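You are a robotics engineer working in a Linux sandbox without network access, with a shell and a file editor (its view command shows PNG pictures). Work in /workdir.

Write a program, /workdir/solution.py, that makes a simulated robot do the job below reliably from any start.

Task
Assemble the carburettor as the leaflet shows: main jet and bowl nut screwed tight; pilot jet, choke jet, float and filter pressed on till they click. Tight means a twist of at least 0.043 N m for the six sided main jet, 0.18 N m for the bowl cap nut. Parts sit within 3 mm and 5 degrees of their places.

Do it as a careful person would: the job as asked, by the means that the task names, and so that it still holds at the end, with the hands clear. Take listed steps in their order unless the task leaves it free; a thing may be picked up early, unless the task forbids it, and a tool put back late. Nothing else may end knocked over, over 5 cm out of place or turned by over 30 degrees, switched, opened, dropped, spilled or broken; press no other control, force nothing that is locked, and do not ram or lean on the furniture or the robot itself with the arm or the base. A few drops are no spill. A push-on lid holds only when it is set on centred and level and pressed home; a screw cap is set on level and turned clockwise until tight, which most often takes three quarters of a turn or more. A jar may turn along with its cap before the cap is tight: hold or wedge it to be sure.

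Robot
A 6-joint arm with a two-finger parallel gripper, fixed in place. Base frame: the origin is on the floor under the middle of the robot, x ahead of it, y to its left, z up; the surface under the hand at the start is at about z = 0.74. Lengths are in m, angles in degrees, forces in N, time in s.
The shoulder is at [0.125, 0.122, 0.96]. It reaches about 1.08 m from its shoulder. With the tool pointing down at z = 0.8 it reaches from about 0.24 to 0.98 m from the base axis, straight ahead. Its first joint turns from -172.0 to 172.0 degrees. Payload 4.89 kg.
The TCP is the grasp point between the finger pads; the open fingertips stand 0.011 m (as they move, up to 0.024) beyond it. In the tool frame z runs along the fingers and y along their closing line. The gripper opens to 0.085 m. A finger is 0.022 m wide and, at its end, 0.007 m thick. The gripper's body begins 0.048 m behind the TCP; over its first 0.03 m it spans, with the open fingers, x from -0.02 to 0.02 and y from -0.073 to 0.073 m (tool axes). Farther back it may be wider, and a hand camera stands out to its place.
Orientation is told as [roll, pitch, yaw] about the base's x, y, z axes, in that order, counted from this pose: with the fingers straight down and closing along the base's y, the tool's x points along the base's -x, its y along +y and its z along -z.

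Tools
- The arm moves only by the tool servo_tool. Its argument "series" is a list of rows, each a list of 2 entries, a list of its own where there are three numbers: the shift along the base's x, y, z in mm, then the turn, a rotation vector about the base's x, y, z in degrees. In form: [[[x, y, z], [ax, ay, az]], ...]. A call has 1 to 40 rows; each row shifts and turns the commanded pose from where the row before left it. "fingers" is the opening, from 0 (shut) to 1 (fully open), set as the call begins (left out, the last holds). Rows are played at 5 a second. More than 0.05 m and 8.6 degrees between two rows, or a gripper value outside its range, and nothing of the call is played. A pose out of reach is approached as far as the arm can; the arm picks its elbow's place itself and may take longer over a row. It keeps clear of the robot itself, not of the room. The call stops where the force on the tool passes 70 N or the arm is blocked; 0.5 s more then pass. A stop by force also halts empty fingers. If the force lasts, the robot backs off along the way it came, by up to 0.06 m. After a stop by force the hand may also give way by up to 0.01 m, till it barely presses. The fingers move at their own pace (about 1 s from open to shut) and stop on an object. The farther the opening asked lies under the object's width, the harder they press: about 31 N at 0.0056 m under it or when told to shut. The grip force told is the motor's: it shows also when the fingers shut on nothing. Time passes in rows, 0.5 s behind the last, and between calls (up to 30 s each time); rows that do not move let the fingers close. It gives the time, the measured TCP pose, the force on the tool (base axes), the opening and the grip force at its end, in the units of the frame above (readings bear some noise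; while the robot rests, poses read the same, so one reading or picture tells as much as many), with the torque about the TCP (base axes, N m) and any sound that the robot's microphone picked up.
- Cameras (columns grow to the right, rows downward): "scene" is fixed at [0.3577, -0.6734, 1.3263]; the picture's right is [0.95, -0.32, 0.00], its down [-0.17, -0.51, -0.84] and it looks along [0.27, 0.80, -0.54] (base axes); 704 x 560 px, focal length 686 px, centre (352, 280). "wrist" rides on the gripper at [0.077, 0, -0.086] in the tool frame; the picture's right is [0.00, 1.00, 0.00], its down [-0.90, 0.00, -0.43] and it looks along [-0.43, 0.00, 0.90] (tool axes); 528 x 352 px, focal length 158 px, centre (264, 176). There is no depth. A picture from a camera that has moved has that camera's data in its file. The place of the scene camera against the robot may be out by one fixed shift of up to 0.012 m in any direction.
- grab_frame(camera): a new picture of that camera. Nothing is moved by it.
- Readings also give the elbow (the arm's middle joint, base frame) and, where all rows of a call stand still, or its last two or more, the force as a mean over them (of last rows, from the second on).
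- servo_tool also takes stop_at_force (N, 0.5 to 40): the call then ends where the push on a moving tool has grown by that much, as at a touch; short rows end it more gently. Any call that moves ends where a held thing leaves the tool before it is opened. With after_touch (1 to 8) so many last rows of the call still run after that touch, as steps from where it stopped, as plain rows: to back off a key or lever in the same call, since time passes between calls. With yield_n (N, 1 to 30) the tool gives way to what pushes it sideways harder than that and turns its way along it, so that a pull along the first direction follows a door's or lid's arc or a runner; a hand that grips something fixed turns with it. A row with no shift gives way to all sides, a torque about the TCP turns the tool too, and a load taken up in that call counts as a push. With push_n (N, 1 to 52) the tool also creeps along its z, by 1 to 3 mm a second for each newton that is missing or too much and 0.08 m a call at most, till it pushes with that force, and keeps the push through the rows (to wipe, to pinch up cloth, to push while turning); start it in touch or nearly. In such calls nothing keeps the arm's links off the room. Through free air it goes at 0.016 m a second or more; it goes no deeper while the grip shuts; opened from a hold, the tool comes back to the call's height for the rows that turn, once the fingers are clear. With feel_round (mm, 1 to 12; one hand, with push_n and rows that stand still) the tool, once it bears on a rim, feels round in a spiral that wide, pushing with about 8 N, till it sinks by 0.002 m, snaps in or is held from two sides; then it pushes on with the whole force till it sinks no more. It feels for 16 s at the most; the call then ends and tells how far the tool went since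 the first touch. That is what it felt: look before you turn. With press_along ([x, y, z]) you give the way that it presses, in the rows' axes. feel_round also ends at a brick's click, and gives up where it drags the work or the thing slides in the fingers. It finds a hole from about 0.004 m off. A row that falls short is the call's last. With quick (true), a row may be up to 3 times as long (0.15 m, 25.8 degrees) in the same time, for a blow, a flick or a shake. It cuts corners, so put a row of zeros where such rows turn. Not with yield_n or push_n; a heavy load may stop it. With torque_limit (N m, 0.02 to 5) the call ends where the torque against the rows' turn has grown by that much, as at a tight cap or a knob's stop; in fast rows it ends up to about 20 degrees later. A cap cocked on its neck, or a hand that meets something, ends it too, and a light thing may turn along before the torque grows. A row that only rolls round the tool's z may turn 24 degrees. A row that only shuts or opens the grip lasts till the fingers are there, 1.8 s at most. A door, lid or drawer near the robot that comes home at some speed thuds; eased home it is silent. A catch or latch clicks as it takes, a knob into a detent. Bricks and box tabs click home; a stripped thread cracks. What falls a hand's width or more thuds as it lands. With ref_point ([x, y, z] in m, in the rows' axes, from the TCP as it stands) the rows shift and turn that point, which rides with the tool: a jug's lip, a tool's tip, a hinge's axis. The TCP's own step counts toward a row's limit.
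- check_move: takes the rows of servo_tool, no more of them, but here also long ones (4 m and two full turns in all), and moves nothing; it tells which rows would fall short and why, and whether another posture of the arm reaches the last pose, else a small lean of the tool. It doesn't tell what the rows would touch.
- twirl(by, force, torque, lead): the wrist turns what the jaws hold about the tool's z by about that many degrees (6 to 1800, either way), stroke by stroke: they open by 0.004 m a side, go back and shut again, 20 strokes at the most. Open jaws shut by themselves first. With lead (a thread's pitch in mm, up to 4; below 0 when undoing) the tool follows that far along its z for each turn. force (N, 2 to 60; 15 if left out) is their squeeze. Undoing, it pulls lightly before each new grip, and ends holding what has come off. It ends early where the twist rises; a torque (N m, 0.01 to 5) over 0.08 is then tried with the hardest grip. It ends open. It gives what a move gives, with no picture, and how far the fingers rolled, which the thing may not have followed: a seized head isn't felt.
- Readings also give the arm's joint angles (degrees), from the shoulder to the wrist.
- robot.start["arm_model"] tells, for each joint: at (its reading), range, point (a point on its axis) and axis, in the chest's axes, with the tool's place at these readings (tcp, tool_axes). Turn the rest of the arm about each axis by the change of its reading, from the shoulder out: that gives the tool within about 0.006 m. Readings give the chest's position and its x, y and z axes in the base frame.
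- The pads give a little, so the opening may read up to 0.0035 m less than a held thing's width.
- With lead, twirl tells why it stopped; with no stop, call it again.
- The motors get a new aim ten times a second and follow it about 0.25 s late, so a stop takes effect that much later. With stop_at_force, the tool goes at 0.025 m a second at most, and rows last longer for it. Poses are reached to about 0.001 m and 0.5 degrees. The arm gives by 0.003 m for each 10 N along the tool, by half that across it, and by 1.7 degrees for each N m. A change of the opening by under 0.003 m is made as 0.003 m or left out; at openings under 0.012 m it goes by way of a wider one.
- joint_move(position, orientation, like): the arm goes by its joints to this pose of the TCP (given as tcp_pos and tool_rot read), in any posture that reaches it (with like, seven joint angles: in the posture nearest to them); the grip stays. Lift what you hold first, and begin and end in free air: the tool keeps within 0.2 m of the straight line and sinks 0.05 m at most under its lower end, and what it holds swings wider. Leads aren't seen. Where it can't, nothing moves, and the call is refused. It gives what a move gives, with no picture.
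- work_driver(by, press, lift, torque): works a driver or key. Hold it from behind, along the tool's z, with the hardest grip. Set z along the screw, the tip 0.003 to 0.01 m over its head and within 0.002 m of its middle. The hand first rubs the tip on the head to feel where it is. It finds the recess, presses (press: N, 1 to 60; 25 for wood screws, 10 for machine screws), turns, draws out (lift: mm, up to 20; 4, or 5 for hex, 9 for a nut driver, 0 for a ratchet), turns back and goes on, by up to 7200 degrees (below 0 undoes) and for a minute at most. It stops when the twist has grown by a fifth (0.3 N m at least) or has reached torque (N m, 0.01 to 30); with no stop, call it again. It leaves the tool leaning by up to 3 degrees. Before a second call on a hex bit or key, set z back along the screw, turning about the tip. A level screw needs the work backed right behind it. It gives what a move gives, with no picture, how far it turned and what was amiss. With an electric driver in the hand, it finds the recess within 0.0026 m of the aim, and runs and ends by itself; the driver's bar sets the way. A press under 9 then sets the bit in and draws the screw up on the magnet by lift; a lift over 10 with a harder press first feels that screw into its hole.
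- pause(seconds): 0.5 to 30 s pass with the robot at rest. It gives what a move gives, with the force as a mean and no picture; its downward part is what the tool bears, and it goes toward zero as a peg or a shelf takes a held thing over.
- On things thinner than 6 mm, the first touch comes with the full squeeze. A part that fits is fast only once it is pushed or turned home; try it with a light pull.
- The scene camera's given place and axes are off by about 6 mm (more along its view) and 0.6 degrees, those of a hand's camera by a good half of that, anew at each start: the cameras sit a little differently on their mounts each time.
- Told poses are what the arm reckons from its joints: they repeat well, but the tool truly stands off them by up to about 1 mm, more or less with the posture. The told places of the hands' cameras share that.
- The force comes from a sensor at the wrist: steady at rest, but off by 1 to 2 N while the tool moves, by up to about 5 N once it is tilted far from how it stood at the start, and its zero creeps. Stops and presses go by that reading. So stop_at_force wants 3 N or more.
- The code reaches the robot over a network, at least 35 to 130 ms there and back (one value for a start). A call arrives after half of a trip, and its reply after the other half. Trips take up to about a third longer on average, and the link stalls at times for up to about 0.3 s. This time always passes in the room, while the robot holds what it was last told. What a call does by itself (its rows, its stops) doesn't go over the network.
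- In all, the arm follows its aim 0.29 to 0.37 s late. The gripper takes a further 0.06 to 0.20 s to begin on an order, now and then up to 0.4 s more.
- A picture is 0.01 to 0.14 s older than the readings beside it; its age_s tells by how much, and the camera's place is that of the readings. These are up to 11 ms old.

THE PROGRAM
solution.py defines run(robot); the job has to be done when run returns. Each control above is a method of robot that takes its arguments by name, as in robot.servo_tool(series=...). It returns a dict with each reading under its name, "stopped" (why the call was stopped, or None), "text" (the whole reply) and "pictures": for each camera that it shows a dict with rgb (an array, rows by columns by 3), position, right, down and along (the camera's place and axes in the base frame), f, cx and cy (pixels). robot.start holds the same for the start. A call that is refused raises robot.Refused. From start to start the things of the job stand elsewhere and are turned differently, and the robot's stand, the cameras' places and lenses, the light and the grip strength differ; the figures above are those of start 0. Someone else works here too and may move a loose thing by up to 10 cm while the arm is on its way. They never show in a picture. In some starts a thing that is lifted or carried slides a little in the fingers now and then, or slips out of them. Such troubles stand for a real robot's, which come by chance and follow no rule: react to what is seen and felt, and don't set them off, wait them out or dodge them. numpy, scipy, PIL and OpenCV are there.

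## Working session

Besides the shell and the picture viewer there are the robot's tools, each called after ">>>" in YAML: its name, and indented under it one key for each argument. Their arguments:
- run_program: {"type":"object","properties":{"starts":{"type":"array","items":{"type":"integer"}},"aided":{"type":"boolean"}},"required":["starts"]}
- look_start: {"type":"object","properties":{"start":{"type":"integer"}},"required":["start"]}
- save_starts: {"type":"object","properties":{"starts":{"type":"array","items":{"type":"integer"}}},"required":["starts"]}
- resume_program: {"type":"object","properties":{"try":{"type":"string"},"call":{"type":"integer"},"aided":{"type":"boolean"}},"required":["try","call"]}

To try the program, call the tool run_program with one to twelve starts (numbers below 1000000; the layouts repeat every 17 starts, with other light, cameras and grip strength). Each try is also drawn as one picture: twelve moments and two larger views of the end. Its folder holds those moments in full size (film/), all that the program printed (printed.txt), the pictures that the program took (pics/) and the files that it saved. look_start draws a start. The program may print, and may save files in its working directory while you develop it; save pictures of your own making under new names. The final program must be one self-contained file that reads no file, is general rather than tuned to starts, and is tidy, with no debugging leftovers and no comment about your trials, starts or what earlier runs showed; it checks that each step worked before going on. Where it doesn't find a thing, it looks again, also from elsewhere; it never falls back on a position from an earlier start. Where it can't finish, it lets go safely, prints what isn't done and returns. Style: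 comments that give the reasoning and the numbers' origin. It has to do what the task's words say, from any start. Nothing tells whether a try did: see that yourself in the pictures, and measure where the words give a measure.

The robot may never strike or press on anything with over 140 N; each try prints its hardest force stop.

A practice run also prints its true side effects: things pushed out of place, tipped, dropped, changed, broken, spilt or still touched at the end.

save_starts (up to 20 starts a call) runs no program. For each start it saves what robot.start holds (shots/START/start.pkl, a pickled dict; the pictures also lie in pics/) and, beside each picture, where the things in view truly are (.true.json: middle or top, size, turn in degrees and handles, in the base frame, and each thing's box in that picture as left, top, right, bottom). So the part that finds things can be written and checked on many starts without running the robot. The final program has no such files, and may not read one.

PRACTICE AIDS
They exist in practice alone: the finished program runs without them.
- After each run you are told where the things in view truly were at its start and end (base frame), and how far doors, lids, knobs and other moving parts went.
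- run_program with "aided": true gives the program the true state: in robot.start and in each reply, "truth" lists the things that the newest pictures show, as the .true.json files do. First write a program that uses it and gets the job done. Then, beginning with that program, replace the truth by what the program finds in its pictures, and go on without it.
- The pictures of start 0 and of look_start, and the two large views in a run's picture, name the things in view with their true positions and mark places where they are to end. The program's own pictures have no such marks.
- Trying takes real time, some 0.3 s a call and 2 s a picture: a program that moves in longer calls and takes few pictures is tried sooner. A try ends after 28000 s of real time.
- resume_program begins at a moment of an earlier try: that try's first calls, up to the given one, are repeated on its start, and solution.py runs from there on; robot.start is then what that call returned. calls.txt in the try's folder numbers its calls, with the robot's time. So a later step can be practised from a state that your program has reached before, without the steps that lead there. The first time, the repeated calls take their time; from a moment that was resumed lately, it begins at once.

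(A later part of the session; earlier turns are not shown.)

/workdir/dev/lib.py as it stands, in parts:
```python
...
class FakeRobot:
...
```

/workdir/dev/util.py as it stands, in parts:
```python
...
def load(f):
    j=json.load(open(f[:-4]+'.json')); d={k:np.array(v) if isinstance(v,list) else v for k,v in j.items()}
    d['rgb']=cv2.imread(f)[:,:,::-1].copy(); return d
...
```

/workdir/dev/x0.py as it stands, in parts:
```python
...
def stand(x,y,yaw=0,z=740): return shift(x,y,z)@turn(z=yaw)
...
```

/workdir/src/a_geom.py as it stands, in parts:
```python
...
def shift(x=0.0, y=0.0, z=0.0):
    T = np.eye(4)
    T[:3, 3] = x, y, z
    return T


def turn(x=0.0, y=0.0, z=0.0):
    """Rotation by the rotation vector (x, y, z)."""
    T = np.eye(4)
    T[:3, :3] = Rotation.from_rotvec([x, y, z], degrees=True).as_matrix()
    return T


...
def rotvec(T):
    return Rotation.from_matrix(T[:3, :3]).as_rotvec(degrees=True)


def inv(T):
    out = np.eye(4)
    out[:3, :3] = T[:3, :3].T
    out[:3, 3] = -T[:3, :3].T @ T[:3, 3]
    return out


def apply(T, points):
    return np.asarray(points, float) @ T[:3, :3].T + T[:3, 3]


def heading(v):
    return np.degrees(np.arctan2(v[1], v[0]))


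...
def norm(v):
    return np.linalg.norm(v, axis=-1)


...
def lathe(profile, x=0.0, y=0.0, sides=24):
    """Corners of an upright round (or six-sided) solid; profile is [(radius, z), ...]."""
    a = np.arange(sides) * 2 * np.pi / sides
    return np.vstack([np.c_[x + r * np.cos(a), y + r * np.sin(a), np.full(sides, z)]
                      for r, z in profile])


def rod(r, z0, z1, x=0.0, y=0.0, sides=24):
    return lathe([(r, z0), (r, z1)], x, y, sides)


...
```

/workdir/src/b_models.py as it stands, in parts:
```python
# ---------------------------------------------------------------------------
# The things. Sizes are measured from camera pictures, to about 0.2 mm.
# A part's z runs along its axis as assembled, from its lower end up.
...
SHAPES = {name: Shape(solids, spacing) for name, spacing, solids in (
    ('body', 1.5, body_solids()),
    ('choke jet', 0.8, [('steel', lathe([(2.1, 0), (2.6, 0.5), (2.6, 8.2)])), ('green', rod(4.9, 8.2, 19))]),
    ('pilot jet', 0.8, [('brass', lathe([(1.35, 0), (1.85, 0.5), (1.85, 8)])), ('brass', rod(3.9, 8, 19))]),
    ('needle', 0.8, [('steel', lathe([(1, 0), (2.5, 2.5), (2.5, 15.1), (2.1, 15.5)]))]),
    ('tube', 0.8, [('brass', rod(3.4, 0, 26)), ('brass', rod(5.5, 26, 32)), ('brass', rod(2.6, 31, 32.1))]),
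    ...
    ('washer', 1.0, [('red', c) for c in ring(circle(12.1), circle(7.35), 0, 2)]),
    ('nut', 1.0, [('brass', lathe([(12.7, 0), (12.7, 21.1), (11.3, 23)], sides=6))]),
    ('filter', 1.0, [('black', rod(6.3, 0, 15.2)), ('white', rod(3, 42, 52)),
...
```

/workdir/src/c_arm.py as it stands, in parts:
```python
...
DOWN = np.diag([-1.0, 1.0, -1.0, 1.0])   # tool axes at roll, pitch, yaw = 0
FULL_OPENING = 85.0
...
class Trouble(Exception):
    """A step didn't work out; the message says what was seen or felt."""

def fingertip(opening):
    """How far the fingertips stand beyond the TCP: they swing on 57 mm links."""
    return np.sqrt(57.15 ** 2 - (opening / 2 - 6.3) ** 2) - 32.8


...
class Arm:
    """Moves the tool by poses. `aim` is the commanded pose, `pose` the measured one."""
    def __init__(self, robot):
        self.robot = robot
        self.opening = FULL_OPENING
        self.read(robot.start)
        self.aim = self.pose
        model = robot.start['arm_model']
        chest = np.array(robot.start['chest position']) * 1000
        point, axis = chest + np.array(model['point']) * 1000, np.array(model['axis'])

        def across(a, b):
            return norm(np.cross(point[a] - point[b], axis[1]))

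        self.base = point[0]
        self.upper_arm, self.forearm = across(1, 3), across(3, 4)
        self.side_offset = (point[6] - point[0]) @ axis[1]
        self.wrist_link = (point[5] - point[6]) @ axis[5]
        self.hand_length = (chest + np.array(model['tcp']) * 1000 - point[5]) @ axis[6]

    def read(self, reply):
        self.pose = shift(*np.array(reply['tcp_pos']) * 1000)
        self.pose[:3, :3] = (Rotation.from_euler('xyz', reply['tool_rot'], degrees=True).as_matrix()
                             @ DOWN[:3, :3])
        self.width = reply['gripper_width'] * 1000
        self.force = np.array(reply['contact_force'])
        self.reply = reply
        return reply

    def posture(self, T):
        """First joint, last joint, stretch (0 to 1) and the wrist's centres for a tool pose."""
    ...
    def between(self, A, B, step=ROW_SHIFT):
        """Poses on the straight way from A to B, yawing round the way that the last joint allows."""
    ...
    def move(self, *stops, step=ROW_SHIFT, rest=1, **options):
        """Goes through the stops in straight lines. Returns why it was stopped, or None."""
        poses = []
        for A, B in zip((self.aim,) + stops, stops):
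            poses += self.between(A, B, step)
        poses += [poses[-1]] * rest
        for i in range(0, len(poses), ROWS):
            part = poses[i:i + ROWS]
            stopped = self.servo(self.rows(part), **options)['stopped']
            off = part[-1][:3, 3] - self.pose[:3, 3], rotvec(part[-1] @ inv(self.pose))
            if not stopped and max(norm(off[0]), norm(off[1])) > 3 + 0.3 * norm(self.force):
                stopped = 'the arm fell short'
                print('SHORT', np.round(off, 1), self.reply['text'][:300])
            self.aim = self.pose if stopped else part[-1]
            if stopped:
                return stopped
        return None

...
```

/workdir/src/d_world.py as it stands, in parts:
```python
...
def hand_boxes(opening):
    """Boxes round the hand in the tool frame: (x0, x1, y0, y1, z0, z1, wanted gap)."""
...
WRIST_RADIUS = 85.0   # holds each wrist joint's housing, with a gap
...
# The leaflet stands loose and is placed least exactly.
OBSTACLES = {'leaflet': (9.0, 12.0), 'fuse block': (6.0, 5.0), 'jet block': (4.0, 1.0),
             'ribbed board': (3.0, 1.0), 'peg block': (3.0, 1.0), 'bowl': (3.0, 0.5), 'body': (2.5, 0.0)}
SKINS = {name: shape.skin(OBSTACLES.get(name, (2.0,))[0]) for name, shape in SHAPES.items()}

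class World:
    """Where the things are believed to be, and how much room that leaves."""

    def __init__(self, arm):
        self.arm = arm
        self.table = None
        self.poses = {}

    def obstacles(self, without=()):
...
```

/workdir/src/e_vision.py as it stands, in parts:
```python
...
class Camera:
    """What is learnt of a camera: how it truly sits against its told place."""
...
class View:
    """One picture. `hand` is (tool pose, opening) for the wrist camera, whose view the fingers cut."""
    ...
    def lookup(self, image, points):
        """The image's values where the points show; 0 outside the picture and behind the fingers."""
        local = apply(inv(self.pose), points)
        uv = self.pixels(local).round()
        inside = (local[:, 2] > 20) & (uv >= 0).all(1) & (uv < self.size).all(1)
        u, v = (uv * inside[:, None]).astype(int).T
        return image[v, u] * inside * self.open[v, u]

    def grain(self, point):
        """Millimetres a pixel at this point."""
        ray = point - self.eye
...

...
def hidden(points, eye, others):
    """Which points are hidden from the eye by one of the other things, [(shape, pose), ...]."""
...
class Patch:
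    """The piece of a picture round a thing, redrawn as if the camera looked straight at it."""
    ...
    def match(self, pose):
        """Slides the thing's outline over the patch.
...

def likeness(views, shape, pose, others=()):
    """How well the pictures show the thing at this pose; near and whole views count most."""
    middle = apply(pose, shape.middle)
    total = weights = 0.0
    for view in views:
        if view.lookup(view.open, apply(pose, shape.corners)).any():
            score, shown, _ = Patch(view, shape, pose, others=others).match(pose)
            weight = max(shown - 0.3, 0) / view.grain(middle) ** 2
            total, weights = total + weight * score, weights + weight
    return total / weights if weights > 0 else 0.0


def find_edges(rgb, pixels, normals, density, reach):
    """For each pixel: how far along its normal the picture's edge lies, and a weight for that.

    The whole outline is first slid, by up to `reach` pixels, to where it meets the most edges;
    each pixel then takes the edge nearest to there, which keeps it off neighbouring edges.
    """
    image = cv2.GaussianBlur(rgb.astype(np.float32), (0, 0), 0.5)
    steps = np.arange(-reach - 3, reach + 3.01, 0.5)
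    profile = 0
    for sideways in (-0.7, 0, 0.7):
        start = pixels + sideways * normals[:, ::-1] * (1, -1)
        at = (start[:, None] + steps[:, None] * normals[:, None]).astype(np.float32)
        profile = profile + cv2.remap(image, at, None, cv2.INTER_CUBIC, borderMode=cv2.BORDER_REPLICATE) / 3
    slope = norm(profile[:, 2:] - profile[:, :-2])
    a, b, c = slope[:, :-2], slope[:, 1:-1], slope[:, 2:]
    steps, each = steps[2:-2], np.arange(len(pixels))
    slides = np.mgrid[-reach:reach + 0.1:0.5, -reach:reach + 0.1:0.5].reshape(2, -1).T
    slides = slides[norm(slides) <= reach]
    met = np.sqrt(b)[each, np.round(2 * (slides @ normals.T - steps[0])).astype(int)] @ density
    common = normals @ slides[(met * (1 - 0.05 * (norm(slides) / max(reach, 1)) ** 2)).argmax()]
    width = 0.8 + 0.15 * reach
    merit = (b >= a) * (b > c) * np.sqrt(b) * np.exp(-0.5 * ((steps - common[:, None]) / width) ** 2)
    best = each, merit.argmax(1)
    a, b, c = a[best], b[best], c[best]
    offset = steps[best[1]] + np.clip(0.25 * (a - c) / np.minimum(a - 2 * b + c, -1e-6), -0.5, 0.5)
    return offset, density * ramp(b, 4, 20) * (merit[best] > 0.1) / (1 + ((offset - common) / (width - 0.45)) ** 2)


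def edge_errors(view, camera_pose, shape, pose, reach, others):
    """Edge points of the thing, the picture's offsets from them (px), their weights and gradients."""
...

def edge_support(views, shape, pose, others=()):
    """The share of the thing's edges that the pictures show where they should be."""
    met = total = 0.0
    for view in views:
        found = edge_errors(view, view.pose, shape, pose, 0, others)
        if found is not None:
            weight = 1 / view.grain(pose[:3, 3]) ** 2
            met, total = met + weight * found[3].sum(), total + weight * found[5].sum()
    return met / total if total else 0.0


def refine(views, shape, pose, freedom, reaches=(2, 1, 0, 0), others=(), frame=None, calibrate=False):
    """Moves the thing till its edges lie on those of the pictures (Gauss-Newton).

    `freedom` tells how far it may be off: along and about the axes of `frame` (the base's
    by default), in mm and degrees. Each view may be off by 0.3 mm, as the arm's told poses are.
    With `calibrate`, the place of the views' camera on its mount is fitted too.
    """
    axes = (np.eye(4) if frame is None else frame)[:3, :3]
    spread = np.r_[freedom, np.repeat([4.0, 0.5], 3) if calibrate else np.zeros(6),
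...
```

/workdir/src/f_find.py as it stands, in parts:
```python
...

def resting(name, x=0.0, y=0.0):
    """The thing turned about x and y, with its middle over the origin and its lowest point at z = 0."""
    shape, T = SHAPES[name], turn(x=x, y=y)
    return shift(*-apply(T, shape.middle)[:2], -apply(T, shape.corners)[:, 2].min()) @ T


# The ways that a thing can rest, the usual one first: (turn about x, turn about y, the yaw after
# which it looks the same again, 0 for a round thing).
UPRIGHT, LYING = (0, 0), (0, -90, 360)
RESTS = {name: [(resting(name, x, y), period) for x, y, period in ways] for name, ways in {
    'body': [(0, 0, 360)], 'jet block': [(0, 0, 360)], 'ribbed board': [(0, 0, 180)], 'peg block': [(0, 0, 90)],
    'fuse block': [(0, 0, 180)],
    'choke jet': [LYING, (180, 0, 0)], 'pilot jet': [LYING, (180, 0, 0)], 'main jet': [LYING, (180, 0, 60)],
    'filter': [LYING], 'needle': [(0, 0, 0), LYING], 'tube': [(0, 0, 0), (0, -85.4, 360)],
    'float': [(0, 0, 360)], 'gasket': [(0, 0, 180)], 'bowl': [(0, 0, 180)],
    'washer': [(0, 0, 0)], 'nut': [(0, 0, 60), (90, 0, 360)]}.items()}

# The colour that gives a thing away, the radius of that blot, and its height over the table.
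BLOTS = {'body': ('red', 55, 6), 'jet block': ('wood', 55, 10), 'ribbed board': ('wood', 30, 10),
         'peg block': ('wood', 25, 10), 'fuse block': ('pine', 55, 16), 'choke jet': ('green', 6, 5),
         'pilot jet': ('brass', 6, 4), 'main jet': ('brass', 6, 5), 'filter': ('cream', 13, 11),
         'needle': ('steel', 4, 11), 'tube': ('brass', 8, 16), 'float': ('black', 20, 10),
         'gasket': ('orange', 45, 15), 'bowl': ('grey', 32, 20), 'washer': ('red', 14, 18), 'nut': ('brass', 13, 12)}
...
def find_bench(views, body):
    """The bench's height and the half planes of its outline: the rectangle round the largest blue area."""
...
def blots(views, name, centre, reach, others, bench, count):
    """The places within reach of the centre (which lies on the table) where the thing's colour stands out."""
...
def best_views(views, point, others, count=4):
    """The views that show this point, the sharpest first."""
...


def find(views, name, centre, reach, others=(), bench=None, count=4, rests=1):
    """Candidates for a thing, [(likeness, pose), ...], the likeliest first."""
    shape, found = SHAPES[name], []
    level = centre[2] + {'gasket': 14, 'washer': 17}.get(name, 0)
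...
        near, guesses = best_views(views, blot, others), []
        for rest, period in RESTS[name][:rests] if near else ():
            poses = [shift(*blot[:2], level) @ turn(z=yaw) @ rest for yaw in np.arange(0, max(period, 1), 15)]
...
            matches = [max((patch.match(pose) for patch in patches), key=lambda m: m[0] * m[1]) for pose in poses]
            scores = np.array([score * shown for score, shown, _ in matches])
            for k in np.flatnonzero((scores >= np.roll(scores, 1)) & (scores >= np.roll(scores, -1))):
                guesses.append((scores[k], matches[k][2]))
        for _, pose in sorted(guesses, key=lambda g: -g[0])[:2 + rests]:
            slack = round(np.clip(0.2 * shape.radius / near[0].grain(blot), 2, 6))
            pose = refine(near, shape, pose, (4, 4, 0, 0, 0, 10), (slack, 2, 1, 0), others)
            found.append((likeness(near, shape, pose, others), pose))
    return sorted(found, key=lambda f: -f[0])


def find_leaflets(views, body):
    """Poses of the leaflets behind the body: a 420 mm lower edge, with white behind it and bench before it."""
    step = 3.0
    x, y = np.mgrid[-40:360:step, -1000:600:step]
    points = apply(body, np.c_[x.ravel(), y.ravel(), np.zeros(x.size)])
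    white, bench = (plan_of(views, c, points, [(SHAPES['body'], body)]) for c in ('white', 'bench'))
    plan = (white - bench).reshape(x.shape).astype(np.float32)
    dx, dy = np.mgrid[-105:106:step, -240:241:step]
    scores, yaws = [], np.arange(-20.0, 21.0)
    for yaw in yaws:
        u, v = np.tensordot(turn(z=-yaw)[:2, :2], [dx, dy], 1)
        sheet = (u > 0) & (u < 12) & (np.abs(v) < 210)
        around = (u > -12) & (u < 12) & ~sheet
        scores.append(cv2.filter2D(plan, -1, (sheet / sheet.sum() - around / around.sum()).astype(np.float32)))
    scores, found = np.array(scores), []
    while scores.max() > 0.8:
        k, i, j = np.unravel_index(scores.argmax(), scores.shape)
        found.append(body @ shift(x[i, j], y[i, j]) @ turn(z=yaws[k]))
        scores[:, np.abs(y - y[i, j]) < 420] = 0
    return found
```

```bash
cd /workdir && python3 - <<'E'
s=open('src/b_models.py').read()
s=s.replace("""('nut', 1.0, [('brass', lathe([(12.7, 0), (12.7, 21.1), (11.3, 23)], sides=6))]),""",
"""('nut', 1.0, [('brass', apply(turn(z=30), lathe([(12.7, 0), (12.7, 21.1), (11.3, 23)], sides=6))),
                  ('brass', rod(7.1, -0.1, 1))]),""")
s=s.rstrip()+"\nSHAPES['other leaflet'] = SHAPES['leaflet']\n"
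open('src/b_models.py','w').write(s)

s=open('src/e_vision.py').read()
a=s.index('def likeness'); b=s.index('def find_edges')
s=s[:a]+s[b:]
a=s.index('def edge_support'); b=s.index('def refine(')
s=s[:a]+'''def likeness(views, shape, pose, others=()):
    """How well the pictures show the thing at this pose, from 0 to 1: by its colours, and by
    the share of its edges that are where they should be. Near and whole views count most.
    None where no view shows it."""
    total = weights = 0.0
    for view in views:
        found = edge_errors(view, view.pose, shape, pose, 0, others)
        if found is not None:
            colours, shown, _ = Patch(view, shape, pose, others=others).match(pose)
            weight = max(shown - 0.3, 0) / view.grain(apply(pose, shape.middle)) ** 2
            total += weight * (0.7 * colours + 0.3 * found[3].sum() / found[5].sum())
            weights += weight
    return total / weights if weights > 0 else None


'''+s[b:]
open('src/e_vision.py','w').write(s)

s=open('src/f_find.py').read()
a=s.index('# The ways that'); b=s.index('# The colour that')
s=s[:a]+'''# The ways that a thing can rest, the usual one first: (turn about x, turn about y, the yaw after
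# which it looks the same again, 0 for a round thing). A lying part has its x up.
LYING = (0, -90, 360)
RESTS = {name: [(resting(name, x, y), period) for x, y, period in ways] for name, ways in {
    'body': [(0, 0, 360)], 'jet block': [(0, 0, 180)], 'ribbed board': [(0, 0, 180)], 'peg block': [(0, 0, 90)],
    'fuse block': [(0, 0, 180)], 'choke jet': [LYING], 'pilot jet': [LYING], 'main jet': [LYING],
    'filter': [LYING], 'needle': [(0, 0, 0), LYING], 'tube': [(0, 0, 0), (0, -85.4, 360)],
    'float': [(0, 0, 360)], 'gasket': [(0, 0, 180)], 'bowl': [(0, 0, 180)],
    'washer': [(0, 0, 0)], 'nut': [(0, 0, 60), LYING, (180, 0, 60)]}.items()}

'''+s[b:]
s=s.replace("'needle': ('steel', 4, 11)","'needle': ('steel', 4, 10)")
a=s.index('def find('); b=s.index('def find_leaflets')
s=s[:a]+'''def levels(name, point, table, others):
    """The heights on which a thing near this point may rest: the table, the red plate, boards and their ribs."""
    heights = {table, table + {'gasket': 14, 'washer': 17}.get(name, 0)}
    for shape, pose in others if name in PARTS else ():
        local = apply(inv(pose), point)[:2]
        for colour, corners in shape.solids if shape is not SHAPES['washer'] else ():
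            beyond = np.maximum(corners.min(0)[:2] - local, local - corners.max(0)[:2]).max()
            if colour in ('red', 'wood') and beyond < 0.4 * SHAPES[name].radius + 2:
                heights.add(table + corners[:, 2].max())
    return heights


def find(views, name, centre, reach, others=(), bench=None, count=6, rests=None):
    """Candidates for a thing, [(likeness, pose), ...], the likeliest first."""
    shape, found = SHAPES[name], []
    for blot in blots(views, name, centre, reach, others, bench, count):
        near = best_views(views, blot, others)
        for level in levels(name, blot, centre[2], others) if near else ():
            for rest, period in RESTS[name][:rests]:
                poses = [shift(*blot[:2], level) @ turn(z=yaw) @ rest for yaw in np.arange(0, max(period, 1), 15)]
                patches = [Patch(view, shape, poses[0], 0.8 * shape.radius, others) for view in near[:2]]
                matches = [max((p.match(pose) for p in patches), key=lambda m: m[0] * m[1]) for pose in poses]
                scores = np.array([score * shown for score, shown, _ in matches])
                # The outline tells a hexagon's yaw badly, so its edges are tried from every start.
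                peak = (scores >= np.roll(scores, 1)) & (scores >= np.roll(scores, -1)) | (period == 60)
                slack = round(np.clip(0.2 * shape.radius / near[0].grain(blot), 2, 6))
                for k in np.argsort(-scores * peak)[:min(peak.sum(), 3)]:
                    pose = refine(near, shape, matches[k][2], (4, 4, 0, 0, 0, 10), (slack, 2, 1, 0), others)
                    found.append((likeness(near, shape, pose, others) or 0.0, pose))
    return sorted(found, key=lambda f: -f[0])


'''+s[b:]
s=s.replace('''def resting(name''','''# In the leaflet's order.
PARTS = ('choke jet', 'pilot jet', 'needle', 'tube', 'main jet', 'float', 'gasket', 'bowl', 'washer', 'nut', 'filter')


def resting(name''')
open('src/f_find.py','w').write(s)

s=open('src/c_arm.py').read()
s=s.replace("""        self.opening = FULL_OPENING
        self.read(robot.start)""","""        self.opening = FULL_OPENING
        self.clicks = 0
        self.read(robot.start)""")
s=s.replace("""        self.reply = reply
""","""        self.clicks += 'snap' in str(reply.get('heard'))
        self.reply = reply
""")
s=s.replace('''def fingertip(''','''class Slipped(Trouble):
    """The held part has left the fingers."""


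def raised(T, by):
    return shift(z=by) @ T


def fingertip(''')
s=s.replace("""            off = part[-1]""","""            if stopped and 'left the tool' in stopped:
                self.aim = self.pose
                raise Slipped('it slipped out of the fingers')
            off = part[-1]""").replace("""                print('SHORT', np.round(off, 1), self.reply['text'][:300])
""","""                print('SHORT', np.round(off, 1), self.reply['text'][:100])  # DEV
""")
s=s.rstrip()+'''

    def settle(self, T):
        """Takes out what the pose is off by. The arm's aim goes in steps of 1 mm and 0.5 degrees."""
        for _ in range(2):
            self.aim = self.pose
            if np.abs(T - self.pose)[:3, 3].max() < 0.55 and norm(rotvec(T @ inv(self.pose))) < 0.6:
                break
            self.move(T, rest=2)
        self.aim = self.pose
'''
open('src/c_arm.py','w').write(s)
E
git init -q 2>/dev/null; mv src/d_world.py src/d_hand.py; python3 - <<'E'
s=open('/workdir/src/d_hand.py').read()
a=s.index('class World')
s=s[:a]+'''class Room:
    """Tells the room round the hand (mm, 15 at most) among things at the given poses."""

    def __init__(self, arm, table, poses):
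        self.arm, self.table = arm, table
        self.clouds = [apply(pose, SKINS[name]) for name, pose in poses.items()]
        self.gaps = [OBSTACLES.get(name, (0, 0.5))[1] for name in poses]
        self.middles = np.array([apply(pose, SHAPES[name].middle) for name, pose in poses.items()]).reshape(-1, 3)
        self.radii = np.array([SHAPES[name].radius for name in poses])

    def __call__(self, T, opening, load=None, table=True):
        """`load`: corners of a held part in the tool frame. Without `table`, the pads may touch the table."""
        _, roll, stretch, joints = self.arm.posture(T)
        # The last joint ends near 170 degrees; nearer than 200 mm the wrist meets the arm's own stand.
        if abs(roll) > 163 or stretch > 0.97 or norm(joints[:, :2] - self.arm.base[:2]).min() < 200:
            return -99.0
        boxes = hand_boxes(opening)
        if load is not None:
            boxes = np.vstack([boxes, np.r_[np.c_[load.min(0), load.max(0)].ravel(), 0]])
        middle, half = (boxes[:, 1:6:2] + boxes[:, 0:6:2]) / 2, (boxes[:, 1:6:2] - boxes[:, 0:6:2]) / 2

        def distances(points):
            out = np.abs(points[:, None] - middle) - half
            return (norm(np.maximum(out, 0)) + np.minimum(out.max(2), 0) - boxes[:, 6]).min(1)

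        above = apply(T, middle)[:, 2] - half @ np.abs(T[2, :3]) - boxes[:, 6] - self.table
        if not table:
            above[boxes[:, 6] == 0] += 15 * (above[boxes[:, 6] == 0] > -1.0)
        least = min(15.0, above.min(), joints[:, 2].min() - WRIST_RADIUS - self.table)
        low, high = (middle - half).min(0) - 27, (middle + half).max(0) + 27
        near_hand = distances(apply(inv(T), self.middles)) < self.radii + 27
        for cloud, gap, centre, radius, near in zip(self.clouds, self.gaps, self.middles, self.radii, near_hand):
            for joint in joints[norm(joints - centre) < radius + WRIST_RADIUS + 27]:
                least = min(least, norm(cloud - joint).min() - gap - WRIST_RADIUS)
            if near:
                local = apply(inv(T), cloud)
                local = local[((local > low) & (local < high)).all(1)]
                if len(local):
                    least = min(least, distances(local).min() - gap)
        return least

    def from_above(self, T, opening, wanted=15.0, table=True):
        """The least room on the way straight down to T; gives up where it's less than `wanted`."""
        least = self(T, opening, table=table)
        for height in (8, 20, 40, 70, 110):
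            if least < wanted:
                break
            least = min(least, self(raised(T, height), opening, table=table))
        return least
'''
s=s.replace("OBSTACLES = {'leaflet': (9.0, 12.0),","OBSTACLES = {'leaflet': (9.0, 12.0), 'other leaflet': (9.0, 12.0),\n            ")
open('/workdir/src/d_hand.py','w').write(s)
E
cat > src/g_world.py <<'E'


# ---------------------------------------------------------------------------
# Looking round and getting about.
# ---------------------------------------------------------------------------

TABLE = 740.0      # as told; measured anew from the body
CONVINCING = 0.36  # a thing that is there has a likeness of 0.4 to 0.8, anything else under 0.3
BOARDS = ('fuse block', 'jet block', 'peg block', 'ribbed board')
ALIKE = ('pilot jet', 'main jet')


def aimed(target, yaw, lean, distance):
    """The tool pose whose camera has the target in the middle of its picture, from this distance."""
    camera, along = np.array([77.0, 0, -86]), np.array([-0.43, 0, 0.9])
    return shift(*target) @ turn(z=yaw) @ turn(y=lean) @ DOWN @ shift(*-camera - distance * along)


class World:
    """Where the things are believed to be, and the looks and moves that keep that up to date."""

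    def __init__(self, arm):
        self.arm, self.camera = arm, Camera()
        self.table, self.bench = TABLE, None
        self.poses = {}
        self.fitted = set()

    @property
    def body(self):
        return self.poses['body']

    def others(self, *without):
        return [(SHAPES[name], pose) for name, pose in self.poses.items() if name not in without]

    def room(self, *without):
        return Room(self.arm, self.table, {name: T for name, T in self.poses.items() if name not in without})

    def foot(self, name, pose=None):
        """The point of the table under a thing's middle."""
        return np.r_[apply(self.poses[name] if pose is None else pose, SHAPES[name].middle)[:2], self.table]

    def look(self):
        picture = self.arm.robot.grab_frame(camera='wrist')['pictures']['wrist']
        return View(picture, self.camera, (self.arm.pose, self.arm.width))

    def travel(self, goal, load=None):
        """Up, across and down to the goal, no higher than it takes to keep 8 mm from everything."""
        arm, room = self.arm, self.room()
        opening = max(arm.opening, arm.width)
        middle = shift(*(arm.aim[:3, 3] + goal[:3, 3]) / 2) @ turn(z=heading(goal[:3, 3])) @ DOWN
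        for stops in ((arm.aim, goal), (arm.aim, middle, goal)):
            for height in self.table + np.array([0, 60, 90, 130, 170, 220, 280, 340]):
                way = [raised(T, max(height - T[2, 3], 0)) for T in stops]
                poses = way[:1] + [T for A, B in zip(way, way[1:]) for T in arm.between(A, B, 15)]
                if all(room(T, opening, load) >= 8 for T in poses[::-1]):
                    # The arm lags behind its aim, so each corner is given twice, lest it be cut.
                    corners = [T for T in way if min(norm((T - U)[:3, 3]) for U in (arm.aim, goal)) > 1]
                    stopped = arm.move(*[T for T in corners for _ in range(2)], goal, rest=2)
                    if stopped:
                        raise Trouble('on the way: ' + stopped)
                    return
        raise Trouble('there is no free way for the hand')

    def look_from(self, poses):
        """Pictures from those of the poses that leave room, raised if need be."""
        views, room = [], self.room()
        self.arm.opening = FULL_OPENING
        for pose in poses:
            for T in (raised(pose, height) for height in (0, 30, 70)):
                if room(T, FULL_OPENING) >= 10:
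                    self.travel(T)
                    views.append(self.look())
                    break
        return views

    def find_body(self):
        """Finds the body, the leaflets, and how the wrist camera truly sits."""
        def best(view, centre, reach):
            # The body looks much the same from behind, but it is set up to face the robot.
            found = [(score, T) for score, T in find([view], 'body', centre, reach) if T[:2, 0] @ T[:2, 3] > 0]
            return found[0][1] if found and found[0][0] > 0.25 else None

        def overview(T):
            # At 320 mm the fingertips pass over the leaflets, which are 265 mm tall.
            high = raised(self.arm.aim, max(self.table + 320 - self.arm.aim[2, 3], 0))
            self.arm.move(high, T @ shift(z=320) @ DOWN, rest=2)
            return self.look()

        def guesses():
            yield best(View(self.arm.robot.start['pictures']['scene'], Camera()), np.array([600, 0, TABLE]), 700)
            for swing in (0, -40, 40, -80, 80):
                place = turn(z=swing) @ shift(620, 0, TABLE)
                yield best(overview(place), place[:3, 3], 350)

        for guess in guesses():
            view = None if guess is None else overview(guess)
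            body = view and best(view, guess[:3, 3], 80)
            if body is not None:
                self.poses = {'body': body}
                self.find_leaflets([view])
                # Views that differ in yaw and lean tell the camera's place apart from the body's.
                views = self.look_from(body @ aimed((0, 0, 85), yaw, lean, 190) for yaw, lean in
                                       ((-90, 0), (-60, -25), (0, 20), (0, -20), (60, -25), (90, 0)))
                body = refine(views, SHAPES['body'], body, (4, 4, 1, 0, 0, 2), (10, 6, 3, 2, 1), calibrate=True)
                body = refine(views, SHAPES['body'], body, (2, 2, 2, 0, 0, 1), (1, 0, 0, 0), calibrate=True)
                if len(views) > 3 and likeness(views, SHAPES['body'], body) > CONVINCING:
                    self.poses['body'], self.table = body, body[2, 3]
                    return [view] + views
                self.camera.correction = np.eye(4)
        raise Trouble('the carburettor body was not found')

    def find_leaflets(self, views):
        poses = sorted(find_leaflets(views, self.body), key=lambda T: norm((T - self.body)[:3, 3]))
        self.poses.update(zip(('leaflet', 'other leaflet'), poses))

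    def sweep(self, yaw=0):
        """Pictures of the whole bench from about 240 mm up: 1.5 mm a pixel, which shows the needle."""
        front = [shift(-100, y, 165) @ turn(z=yaw) for y in (300, 100, -100, -300)]
        back = [shift(60, y, 160) @ turn(y=-15) @ turn(z=yaw) for y in (-300, -100, 100, 300)]
        return self.look_from(self.body @ T @ DOWN for T in front + back)

    def survey(self):
        """Finds all things, the large ones first, as they hide and mimic the small ones."""
        close = self.find_body()
        wide = self.sweep()
        self.find_leaflets(wide + close[:1])
        self.bench = find_bench(wide + close[:1], self.body)
        self.take_stock(wide + close, ('fuse block', 'jet block', 'bowl', 'peg block', 'gasket', 'ribbed board',
                                       'float', 'filter', 'washer', 'nut', 'choke jet', 'tube', *ALIKE, 'needle'), 1)
        missing = [name for name in PARTS if name not in self.poses]
        if missing:
            self.take_stock(self.sweep(70), missing)
        # The jet block's rib hardly shows, but the washer lies on it.
        if 'jet block' in self.poses and 'washer' in self.poses:
            if apply(inv(self.poses['jet block']), self.foot('washer'))[0] < 0:
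                self.poses['jet block'] = self.poses['jet block'] @ turn(z=180)

    def take_stock(self, views, names, rests=None, centre=None, reach=480):
        """Looks for these things in the views and notes those that are found."""
        centre = self.body[:3, 3] if centre is None else centre
        found = {}
        for name in names:
            # The gasket lies over its board without hiding it.
            others = self.others(*names[names.index(name):], *found, *(('gasket',) * (name == 'ribbed board')))
            candidates = [c for c in find(views, name, centre, reach, others, self.bench, 10, rests)
                          if c[0] > CONVINCING]
            if name in ALIKE and set(ALIKE) <= set(names):
                found[name] = candidates
                if len(found) == 2:
                    self.share_out(found)
                    found = {}
            elif candidates:
                self.poses[name] = candidates[0][1]

    def share_out(self, found):
        """The two brass jets look alike: each gets the place that suits the pair best."""
        (one, ones), (other, others) = found.items()
        pairs = [(a + b, A, B) for a, A in ones + [(0, None)] for b, B in others + [(0, None)]
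                 if A is None or B is None or norm(self.foot(one, A) - self.foot(other, B)) > 8]
        _, A, B = max(pairs, key=lambda pair: pair[0])
        self.poses.update({name: T for name, T in ((one, A), (other, B)) if T is not None})

    def look_closely(self, point, name, distances=(150, 185, 230, 290)):
        """Two pictures of a place on the table, from near and from different sides."""
        room, others, views = self.room(), self.others(name), []
        target = point + (0, 0, BLOTS[name][2])
        rim = target + rod(min(SHAPES[name].radius, 20), 0, 0, sides=6)[:6]
        for _ in range(2):
            swing, roll = self.arm.posture(self.arm.aim)[:2]
            turns = sorted(range(-150, 151, 30), key=lambda r: abs(r - np.clip(roll, -100, 100)))
            for T in (aimed(target, swing - r, lean, distance)
                      for distance in distances for lean in (0, -15, 15) for r in turns):
                eye = apply(T, (77, 0, -86))
                if (all(norm(eye - view.eye) > 0.5 * distances[0] for view in views)
                        and room.from_above(T, FULL_OPENING, 10) >= 10 and not hidden(rim, eye, others).any()):
                    views += self.look_from([T])
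                    break
        return views

    def recognise(self, name, point):
        """Looks closely whether the part is at this place. Returns the views if it is."""
        views = self.look_closely(point, name)
        reach = SHAPES[name].radius + 12
        rivals = [n for n in ALIKE if n != name and n not in self.fitted] if name in ALIKE else []
        rivals_here = [n for n in rivals if n in self.poses and norm(self.foot(n) - point) < 7]
        found = find(views, name, point, reach, self.others(name, *rivals_here), self.bench, 3) if views else []
        print('  see', name, [round(f[0], 2) for f in found[:4]])  # DEV
        if not found or found[0][0] < CONVINCING:
            return None
        score, pose = found[0]
        for rival in rivals:
            better = find(views, rival, self.foot(name, pose), 6, self.others(name, rival), self.bench, 1)
            print('  rival', [round(f[0], 2) for f in better[:2]])  # DEV
            if better and better[0][0] > score + 0.02:
                if rival in self.poses and not rivals_here:
                    self.poses[name] = self.poses[rival]
                self.poses[rival] = better[0][1]
                return None
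        self.poses[name] = pose
        return views

    def locate(self, name, last_seen=None):
        """Finds a part for grasping: where it was, else round there, else anywhere on the bench."""
        for stage in range(5):
            if stage >= 2 or stage == 1 and last_seen is not None:
                loose = [name] + [n for n in ALIKE if name in ALIKE and n != name and n not in self.fitted]
                self.poses.pop(name, None)
                if stage <= 2 and last_seen is not None:
                    views = self.look_closely(last_seen, name, (220, 290) if stage == 1 else (290, 350))
                    self.take_stock(views, [name], None, last_seen, 130 * stage)
                else:
                    self.take_stock(self.sweep(70 * (stage % 3 - 1)), loose)
            for _ in range(2):
                if name in self.poses:
                    point = self.foot(name)
                    last_seen = point if last_seen is None else last_seen
                    views = self.recognise(name, point)
                    if views:
                        self.check_neighbours(views, name)
                        return views
                    if norm(self.foot(name) - point) < 1:
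                        del self.poses[name]
        raise Trouble('it was not found on the bench')

    def check_neighbours(self, views, name):
        """Someone may have moved a thing: those that these views show to be gone are looked for anew."""
        for other in [n for n in self.poses if n in PARTS + BOARDS and n != name and n not in self.fitted]:
            shape, pose, point = SHAPES[other], self.poses[other], self.foot(other)
            near = [view for view in best_views(views, point + (0, 0, 10), self.others(other))
                    if view.lookup(view.open, apply(pose, shape.corners)).all()]
            if near and norm(point - self.foot(name)) < 220:
                if (likeness(near, shape, pose, self.others(other)) or 1) < 0.12:
                    print('  gone?', other)  # DEV
                    self.take_stock(views + self.look_closely(point, other, (250, 320)), [other], None, point, 130)
E
cat > src/h_plan.py <<'E'


# ---------------------------------------------------------------------------
# How each part is held and where it goes.
# ---------------------------------------------------------------------------

def grasps(width, z, x=0.0, tilt=0.0, along=0.0, spin=0.0):
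    """A grasp with the camera on either side, as (tool pose in the part's frame, width).

    The fingers close along the part's y, after a spin about its axis. They come from its top,
    or tilted from there toward its x. The point `along` mm from the middle of the pads' tip
    edge is at (x, z) of the part.
    """
    G = turn(z=spin) @ shift(x, 0, z) @ turn(y=tilt) @ shift(-along, 0, fingertip(width)) @ DOWN
    return [(G, width), (G @ turn(z=180), width)]


def lying_grasps(width, z, depth):
    """Grasps of a lying part round the point z of its axis, reaching `depth` below the axis.

    The tilted ones take it in the corner of the pads, so that the same tilt the other way
    stands it upright. The others only serve to lay it elsewhere.
    """
    found = []
    for tilt in (45, 38, 52, 32, 62):
        slope = np.tan(np.radians(tilt))
        found += grasps(width, z + np.clip(depth * (slope - 1 / slope) / 2, -4, 4), -depth, tilt, -11)
    for along in (0, -7, 7):
        found += grasps(width, z, -min(depth, 7), 90, along)
    return found + grasps(width, z, -depth, 135, 11)


class Fit:
    """A part's place in the body's frame and how to get it there.

    seat   its pose when it's home
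    turn   the step in which it may be turned about its axis there (360: one way only)
    entry  from this far above its seat on it can touch the body
    inside at this far above its seat it's past the rim, and may be let go
    push   the force that takes it past the rim (N)
    """

    def __init__(self, seat, turn, entry, inside, push, grasps):
        self.seat, self.turn, self.entry, self.inside, self.push, self.grasps = seat, turn, entry, inside, push, grasps


FITS = {
    'choke jet': Fit(shift(-21, -13, 84.8), 15, 8.2, 4, 12, lying_grasps(9.8, 15, 4.4)),
    'pilot jet': Fit(shift(-21, 13, 84.7), 15, 8, 4, 12, lying_grasps(7.8, 15, 3.4)),
    'needle': Fit(shift(16, 0, 84), 15, 8, 5, 5,
                  grasps(5, 10, along=-5) + grasps(5, 10, along=-7.5) + lying_grasps(5, 12.5, 2.1)),
    'tube': Fit(shift(0, 0, 92.6), 15, 25.4, 14, 6, grasps(11, 26.8) + lying_grasps(11, 29, 5)),
    'main jet': Fit(shift(0, 0, 119.9), 15, 4.7, 5.5, 5, lying_grasps(10.3, 9.5, 4)),
    'float': Fit(shift(6.9, 0, 88.2) @ turn(z=-90), 360, 6, 4.2, 5, grasps(44.6, 4, -5.35, spin=90)),
    'gasket': Fit(shift(0, 0, 80) @ turn(z=90), 180, 4, 1.5, 3,
                  grasps(68, -3) + grasps(68, -0.2) + grasps(60.2, -3, spin=90) + grasps(60.2, -0.2, spin=90)),
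    'bowl': Fit(shift(0, 0, 81.5) @ turn(z=90), 180, 52, 1.2, 8,
                grasps(58.2, 12, spin=90) + grasps(66.4, 12) + grasps(58.2, 20, spin=90) + grasps(66.4, 20)),
    'washer': Fit(shift(0, 0, 112.5), 15, 20, 4.2, 4, grasps(24.2, -3) + grasps(24.2, -0.2)),
    'nut': Fit(shift(0, 0, 114.5), 15, 18, 4.2, 6, grasps(22, 6, spin=90) + grasps(22, 12, spin=90)
               + grasps(25.4, 17, -9, 45, -11) + grasps(25.4, 6, -9, 135, 11)),
    'filter': Fit(shift(26.1, -50.5, 74), 15, 11.5, 3, 12, lying_grasps(22, 29, 9.5)),
}
# The steps in which a part looks the same to the fingers when turned about its axis.
SAME_AFTER = {'main jet': 60, 'nut': 60, 'float': 360, 'gasket': 180, 'bowl': 180}


def turns(step):
    return [turn(z=angle) for angle in range(0, 360, step)]


def usable(T):
    """The fingers close level, and the hand leans less than the 63 degrees at which it meets the table."""
    return abs(T[2, 1]) < 0.2 and -T[2, 2] > 0.45


def ways_to_pick(name, pose, G, width, room):
    """[(room, part pose, opening), ...] for a grasp, the best first. The poses differ by the part's symmetry."""
    ways = []
    for P in (pose @ S for S in turns(SAME_AFTER.get(name, 15))):
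        T = P @ G
        if usable(T):
            for spare in (10, 6):
                # The fingers want 1.5 mm beside the part, which counts as room too.
                least = min(room.from_above(T, width + spare, 0.5, table=False), spare / 2 - 0.5)
                ways.append((least - 0.003 * abs(room.arm.posture(T)[1]), P, width + spare))
                if least > 2.5:
                    break
    return sorted(ways, key=lambda way: -way[0])


def ways_to_fit(name, body, G, width, room):
    """[(room, seat pose, height over the seat at which to let go), ...] for a grasp, the best first."""
    fit, ways = FITS[name], []
    for S in (body @ fit.seat @ S for S in turns(fit.turn)):
        T = S @ G
        if usable(T):
            for height in (0, 0.4 * fit.inside, 0.75 * fit.inside):
                least = min(room.from_above(raised(T, height), width + 5, -1), 4)
                ways.append((least - 0.004 * abs(room.arm.posture(T)[1]) - 0.3 * height / fit.inside, S, height))
                if least > 1.5 or least < -8:
                    break
    return sorted(ways, key=lambda way: -way[0])
E
cd dev && cat > t13.py <<'E'
from lib import *
a=Arm(FakeRobot(0))
for bx,by,lx in ((700,-40,110),(600,-140,170),(750,60,170)):
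  B=shift(bx,by,740); poses={'body':B,'leaflet':B@shift(lx,50,0)}
  for n in PARTS:
    room=Room(a,740,poses); t=time.time(); s=''
    for G,w in FITS[n].grasps:
        W=ways_to_fit(n,B,G,w,room)
        s+=' %.1f@%.0f(%d)'%(W[0][0],W[0][2],heading(-(inv(B)@W[0][1]@G)[:3,2]+1e-3*(inv(B)@W[0][1]@G)[:3,0])) if W else ' -'
    if bx!=750: print('%-9s %.1fs'%(n,time.time()-t),s.replace(' -'*8,''))
    poses[n]=B@FITS[n].seat
E
python3 t13.py
```

```text
choke jet 6.1s  1.9@2(-120) 1.8@2(-120) 2.2@2(-75) 2.4@2(165) 2.0@3(-75) 2.1@3(180) 1.6@0(-75) 1.8@0(165) 1.4@3(-75) 1.5@3(180)
pilot jet 5.5s  1.4@2(119) 2.0@2(165) 1.7@0(105) 2.1@0(165) 1.7@3(75) 2.1@3(150) 2.0@0(75) 2.3@0(165) 1.2@3(89) 1.4@3(135)
needle    6.5s  -1.0@4(165) -1.6@4(15) -1.0@4(165) -1.6@4(15) -0.9@4(-59) -1.3@4(59) -0.8@2(-59) -1.2@2(59) -0.9@4(-59) -1.3@4(59) -0.7@0(-59) -1.0@0(59) -1.6@4(-59) -2.1@4(59)
tube      6.3s  1.7@0(165) 1.7@0(165) 1.9@6(-30) 1.8@6(150) 2.1@6(-15) 2.1@6(165) 1.4@6(-59) 1.5@6(165) 2.2@6(-14) 2.2@6(165) 1.8@10(-59) 1.8@10(165)
main jet  2.9s  1.7@0(-30) 1.7@0(165) 1.7@0(-15) 1.7@0(165) 1.6@0(-45) 1.7@0(165) 1.7@0(-14) 1.7@0(165) 1.7@2(-59) 1.7@2(165)
float     0.0s  3.9@0(180) -99.7@0(0)
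gasket    0.4s  3.1@0(89) 3.1@0(90) 3.3@0(89) 3.3@0(90) 2.3@0(179) 2.3@0(180) 3.6@0(179) 3.6@0(180)
bowl      0.3s  3.9@0(179) 3.9@0(180) 3.7@0(89) 3.7@0(90) 3.9@0(179) 3.9@0(180) 3.7@0(89) 3.7@0(90)
washer    3.3s  -0.3@3(165) -0.3@3(165) 2.5@3(165) 2.5@3(165)
nut       1.9s  4.0@0(165) 4.0@0(165) 4.0@0(165) 4.0@0(165) 3.2@0(-15) 3.2@0(165) - -
filter    5.6s  3.9@0(-59) 3.5@0(-105) 3.9@0(-59) 3.5@0(-105) 3.9@0(-59) 3.5@0(-105) 3.9@0(-59) 3.6@0(-105) 3.9@0(-75) 3.5@0(-105)
choke jet 6.2s  1.9@2(-120) 1.7@2(-120) 2.3@2(-75) 2.3@2(165) 2.1@3(-75) 2.0@3(180) 1.7@0(-75) 1.7@0(165) 1.5@3(-75) 1.4@3(180)
pilot jet 5.8s  1.4@0(180) 2.0@2(165) 1.7@0(105) 2.1@0(165) 1.7@3(75) 2.1@3(150) 1.9@0(75) 2.2@0(150) 1.2@3(89) 1.5@3(135)
needle    6.7s  -1.0@4(165) -1.5@4(15) -1.0@4(165) -1.5@4(15) -0.8@4(-59) -1.2@4(59) -0.8@2(-59) -1.1@2(59) -0.8@4(-59) -1.3@4(59) -0.6@0(-59) -1.0@0(59) -1.6@4(-59) -2.0@4(59)
tube      6.4s  1.7@0(149) 1.7@0(150) 1.9@6(-30) 1.9@6(150) 2.1@6(-30) 2.1@6(150) 1.5@6(-30) 1.5@6(150) 2.2@6(-30) 2.2@6(150) 1.8@10(-30) 1.8@10(150)
main jet  2.9s  1.7@0(-30) 1.7@0(150) 1.7@0(-30) 1.7@0(150) 1.7@0(-30) 1.7@0(150) 1.7@0(-30) 1.7@0(150) 1.7@2(-15) 1.6@2(165)
float     0.0s  3.9@0(180) 3.4@0(0)
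gasket    0.5s  3.2@0(89) 3.2@0(90) 3.4@0(89) 3.4@0(90) 2.2@0(179) 2.2@0(180) 3.5@0(179) 3.5@0(180)
bowl      0.3s  3.9@0(179) 3.9@0(180) 3.8@0(89) 3.8@0(90) 3.9@0(179) 3.9@0(180) 3.8@0(89) 3.8@0(90)
washer    3.2s  -0.3@3(149) -0.3@3(150) 2.5@3(149) 2.5@3(150)
nut       1.9s  4.0@0(149) 4.0@0(149) 4.0@0(149) 4.0@0(149) 3.2@0(-30) 3.2@0(150) - -
filter    5.8s  3.9@0(-59) 3.5@0(-105) 3.9@0(-59) 3.5@0(-105) 3.9@0(-59) 3.4@0(-105) 3.9@0(-59) 3.5@0(-105) 4.0@0(-59) 3.4@0(-105)
```

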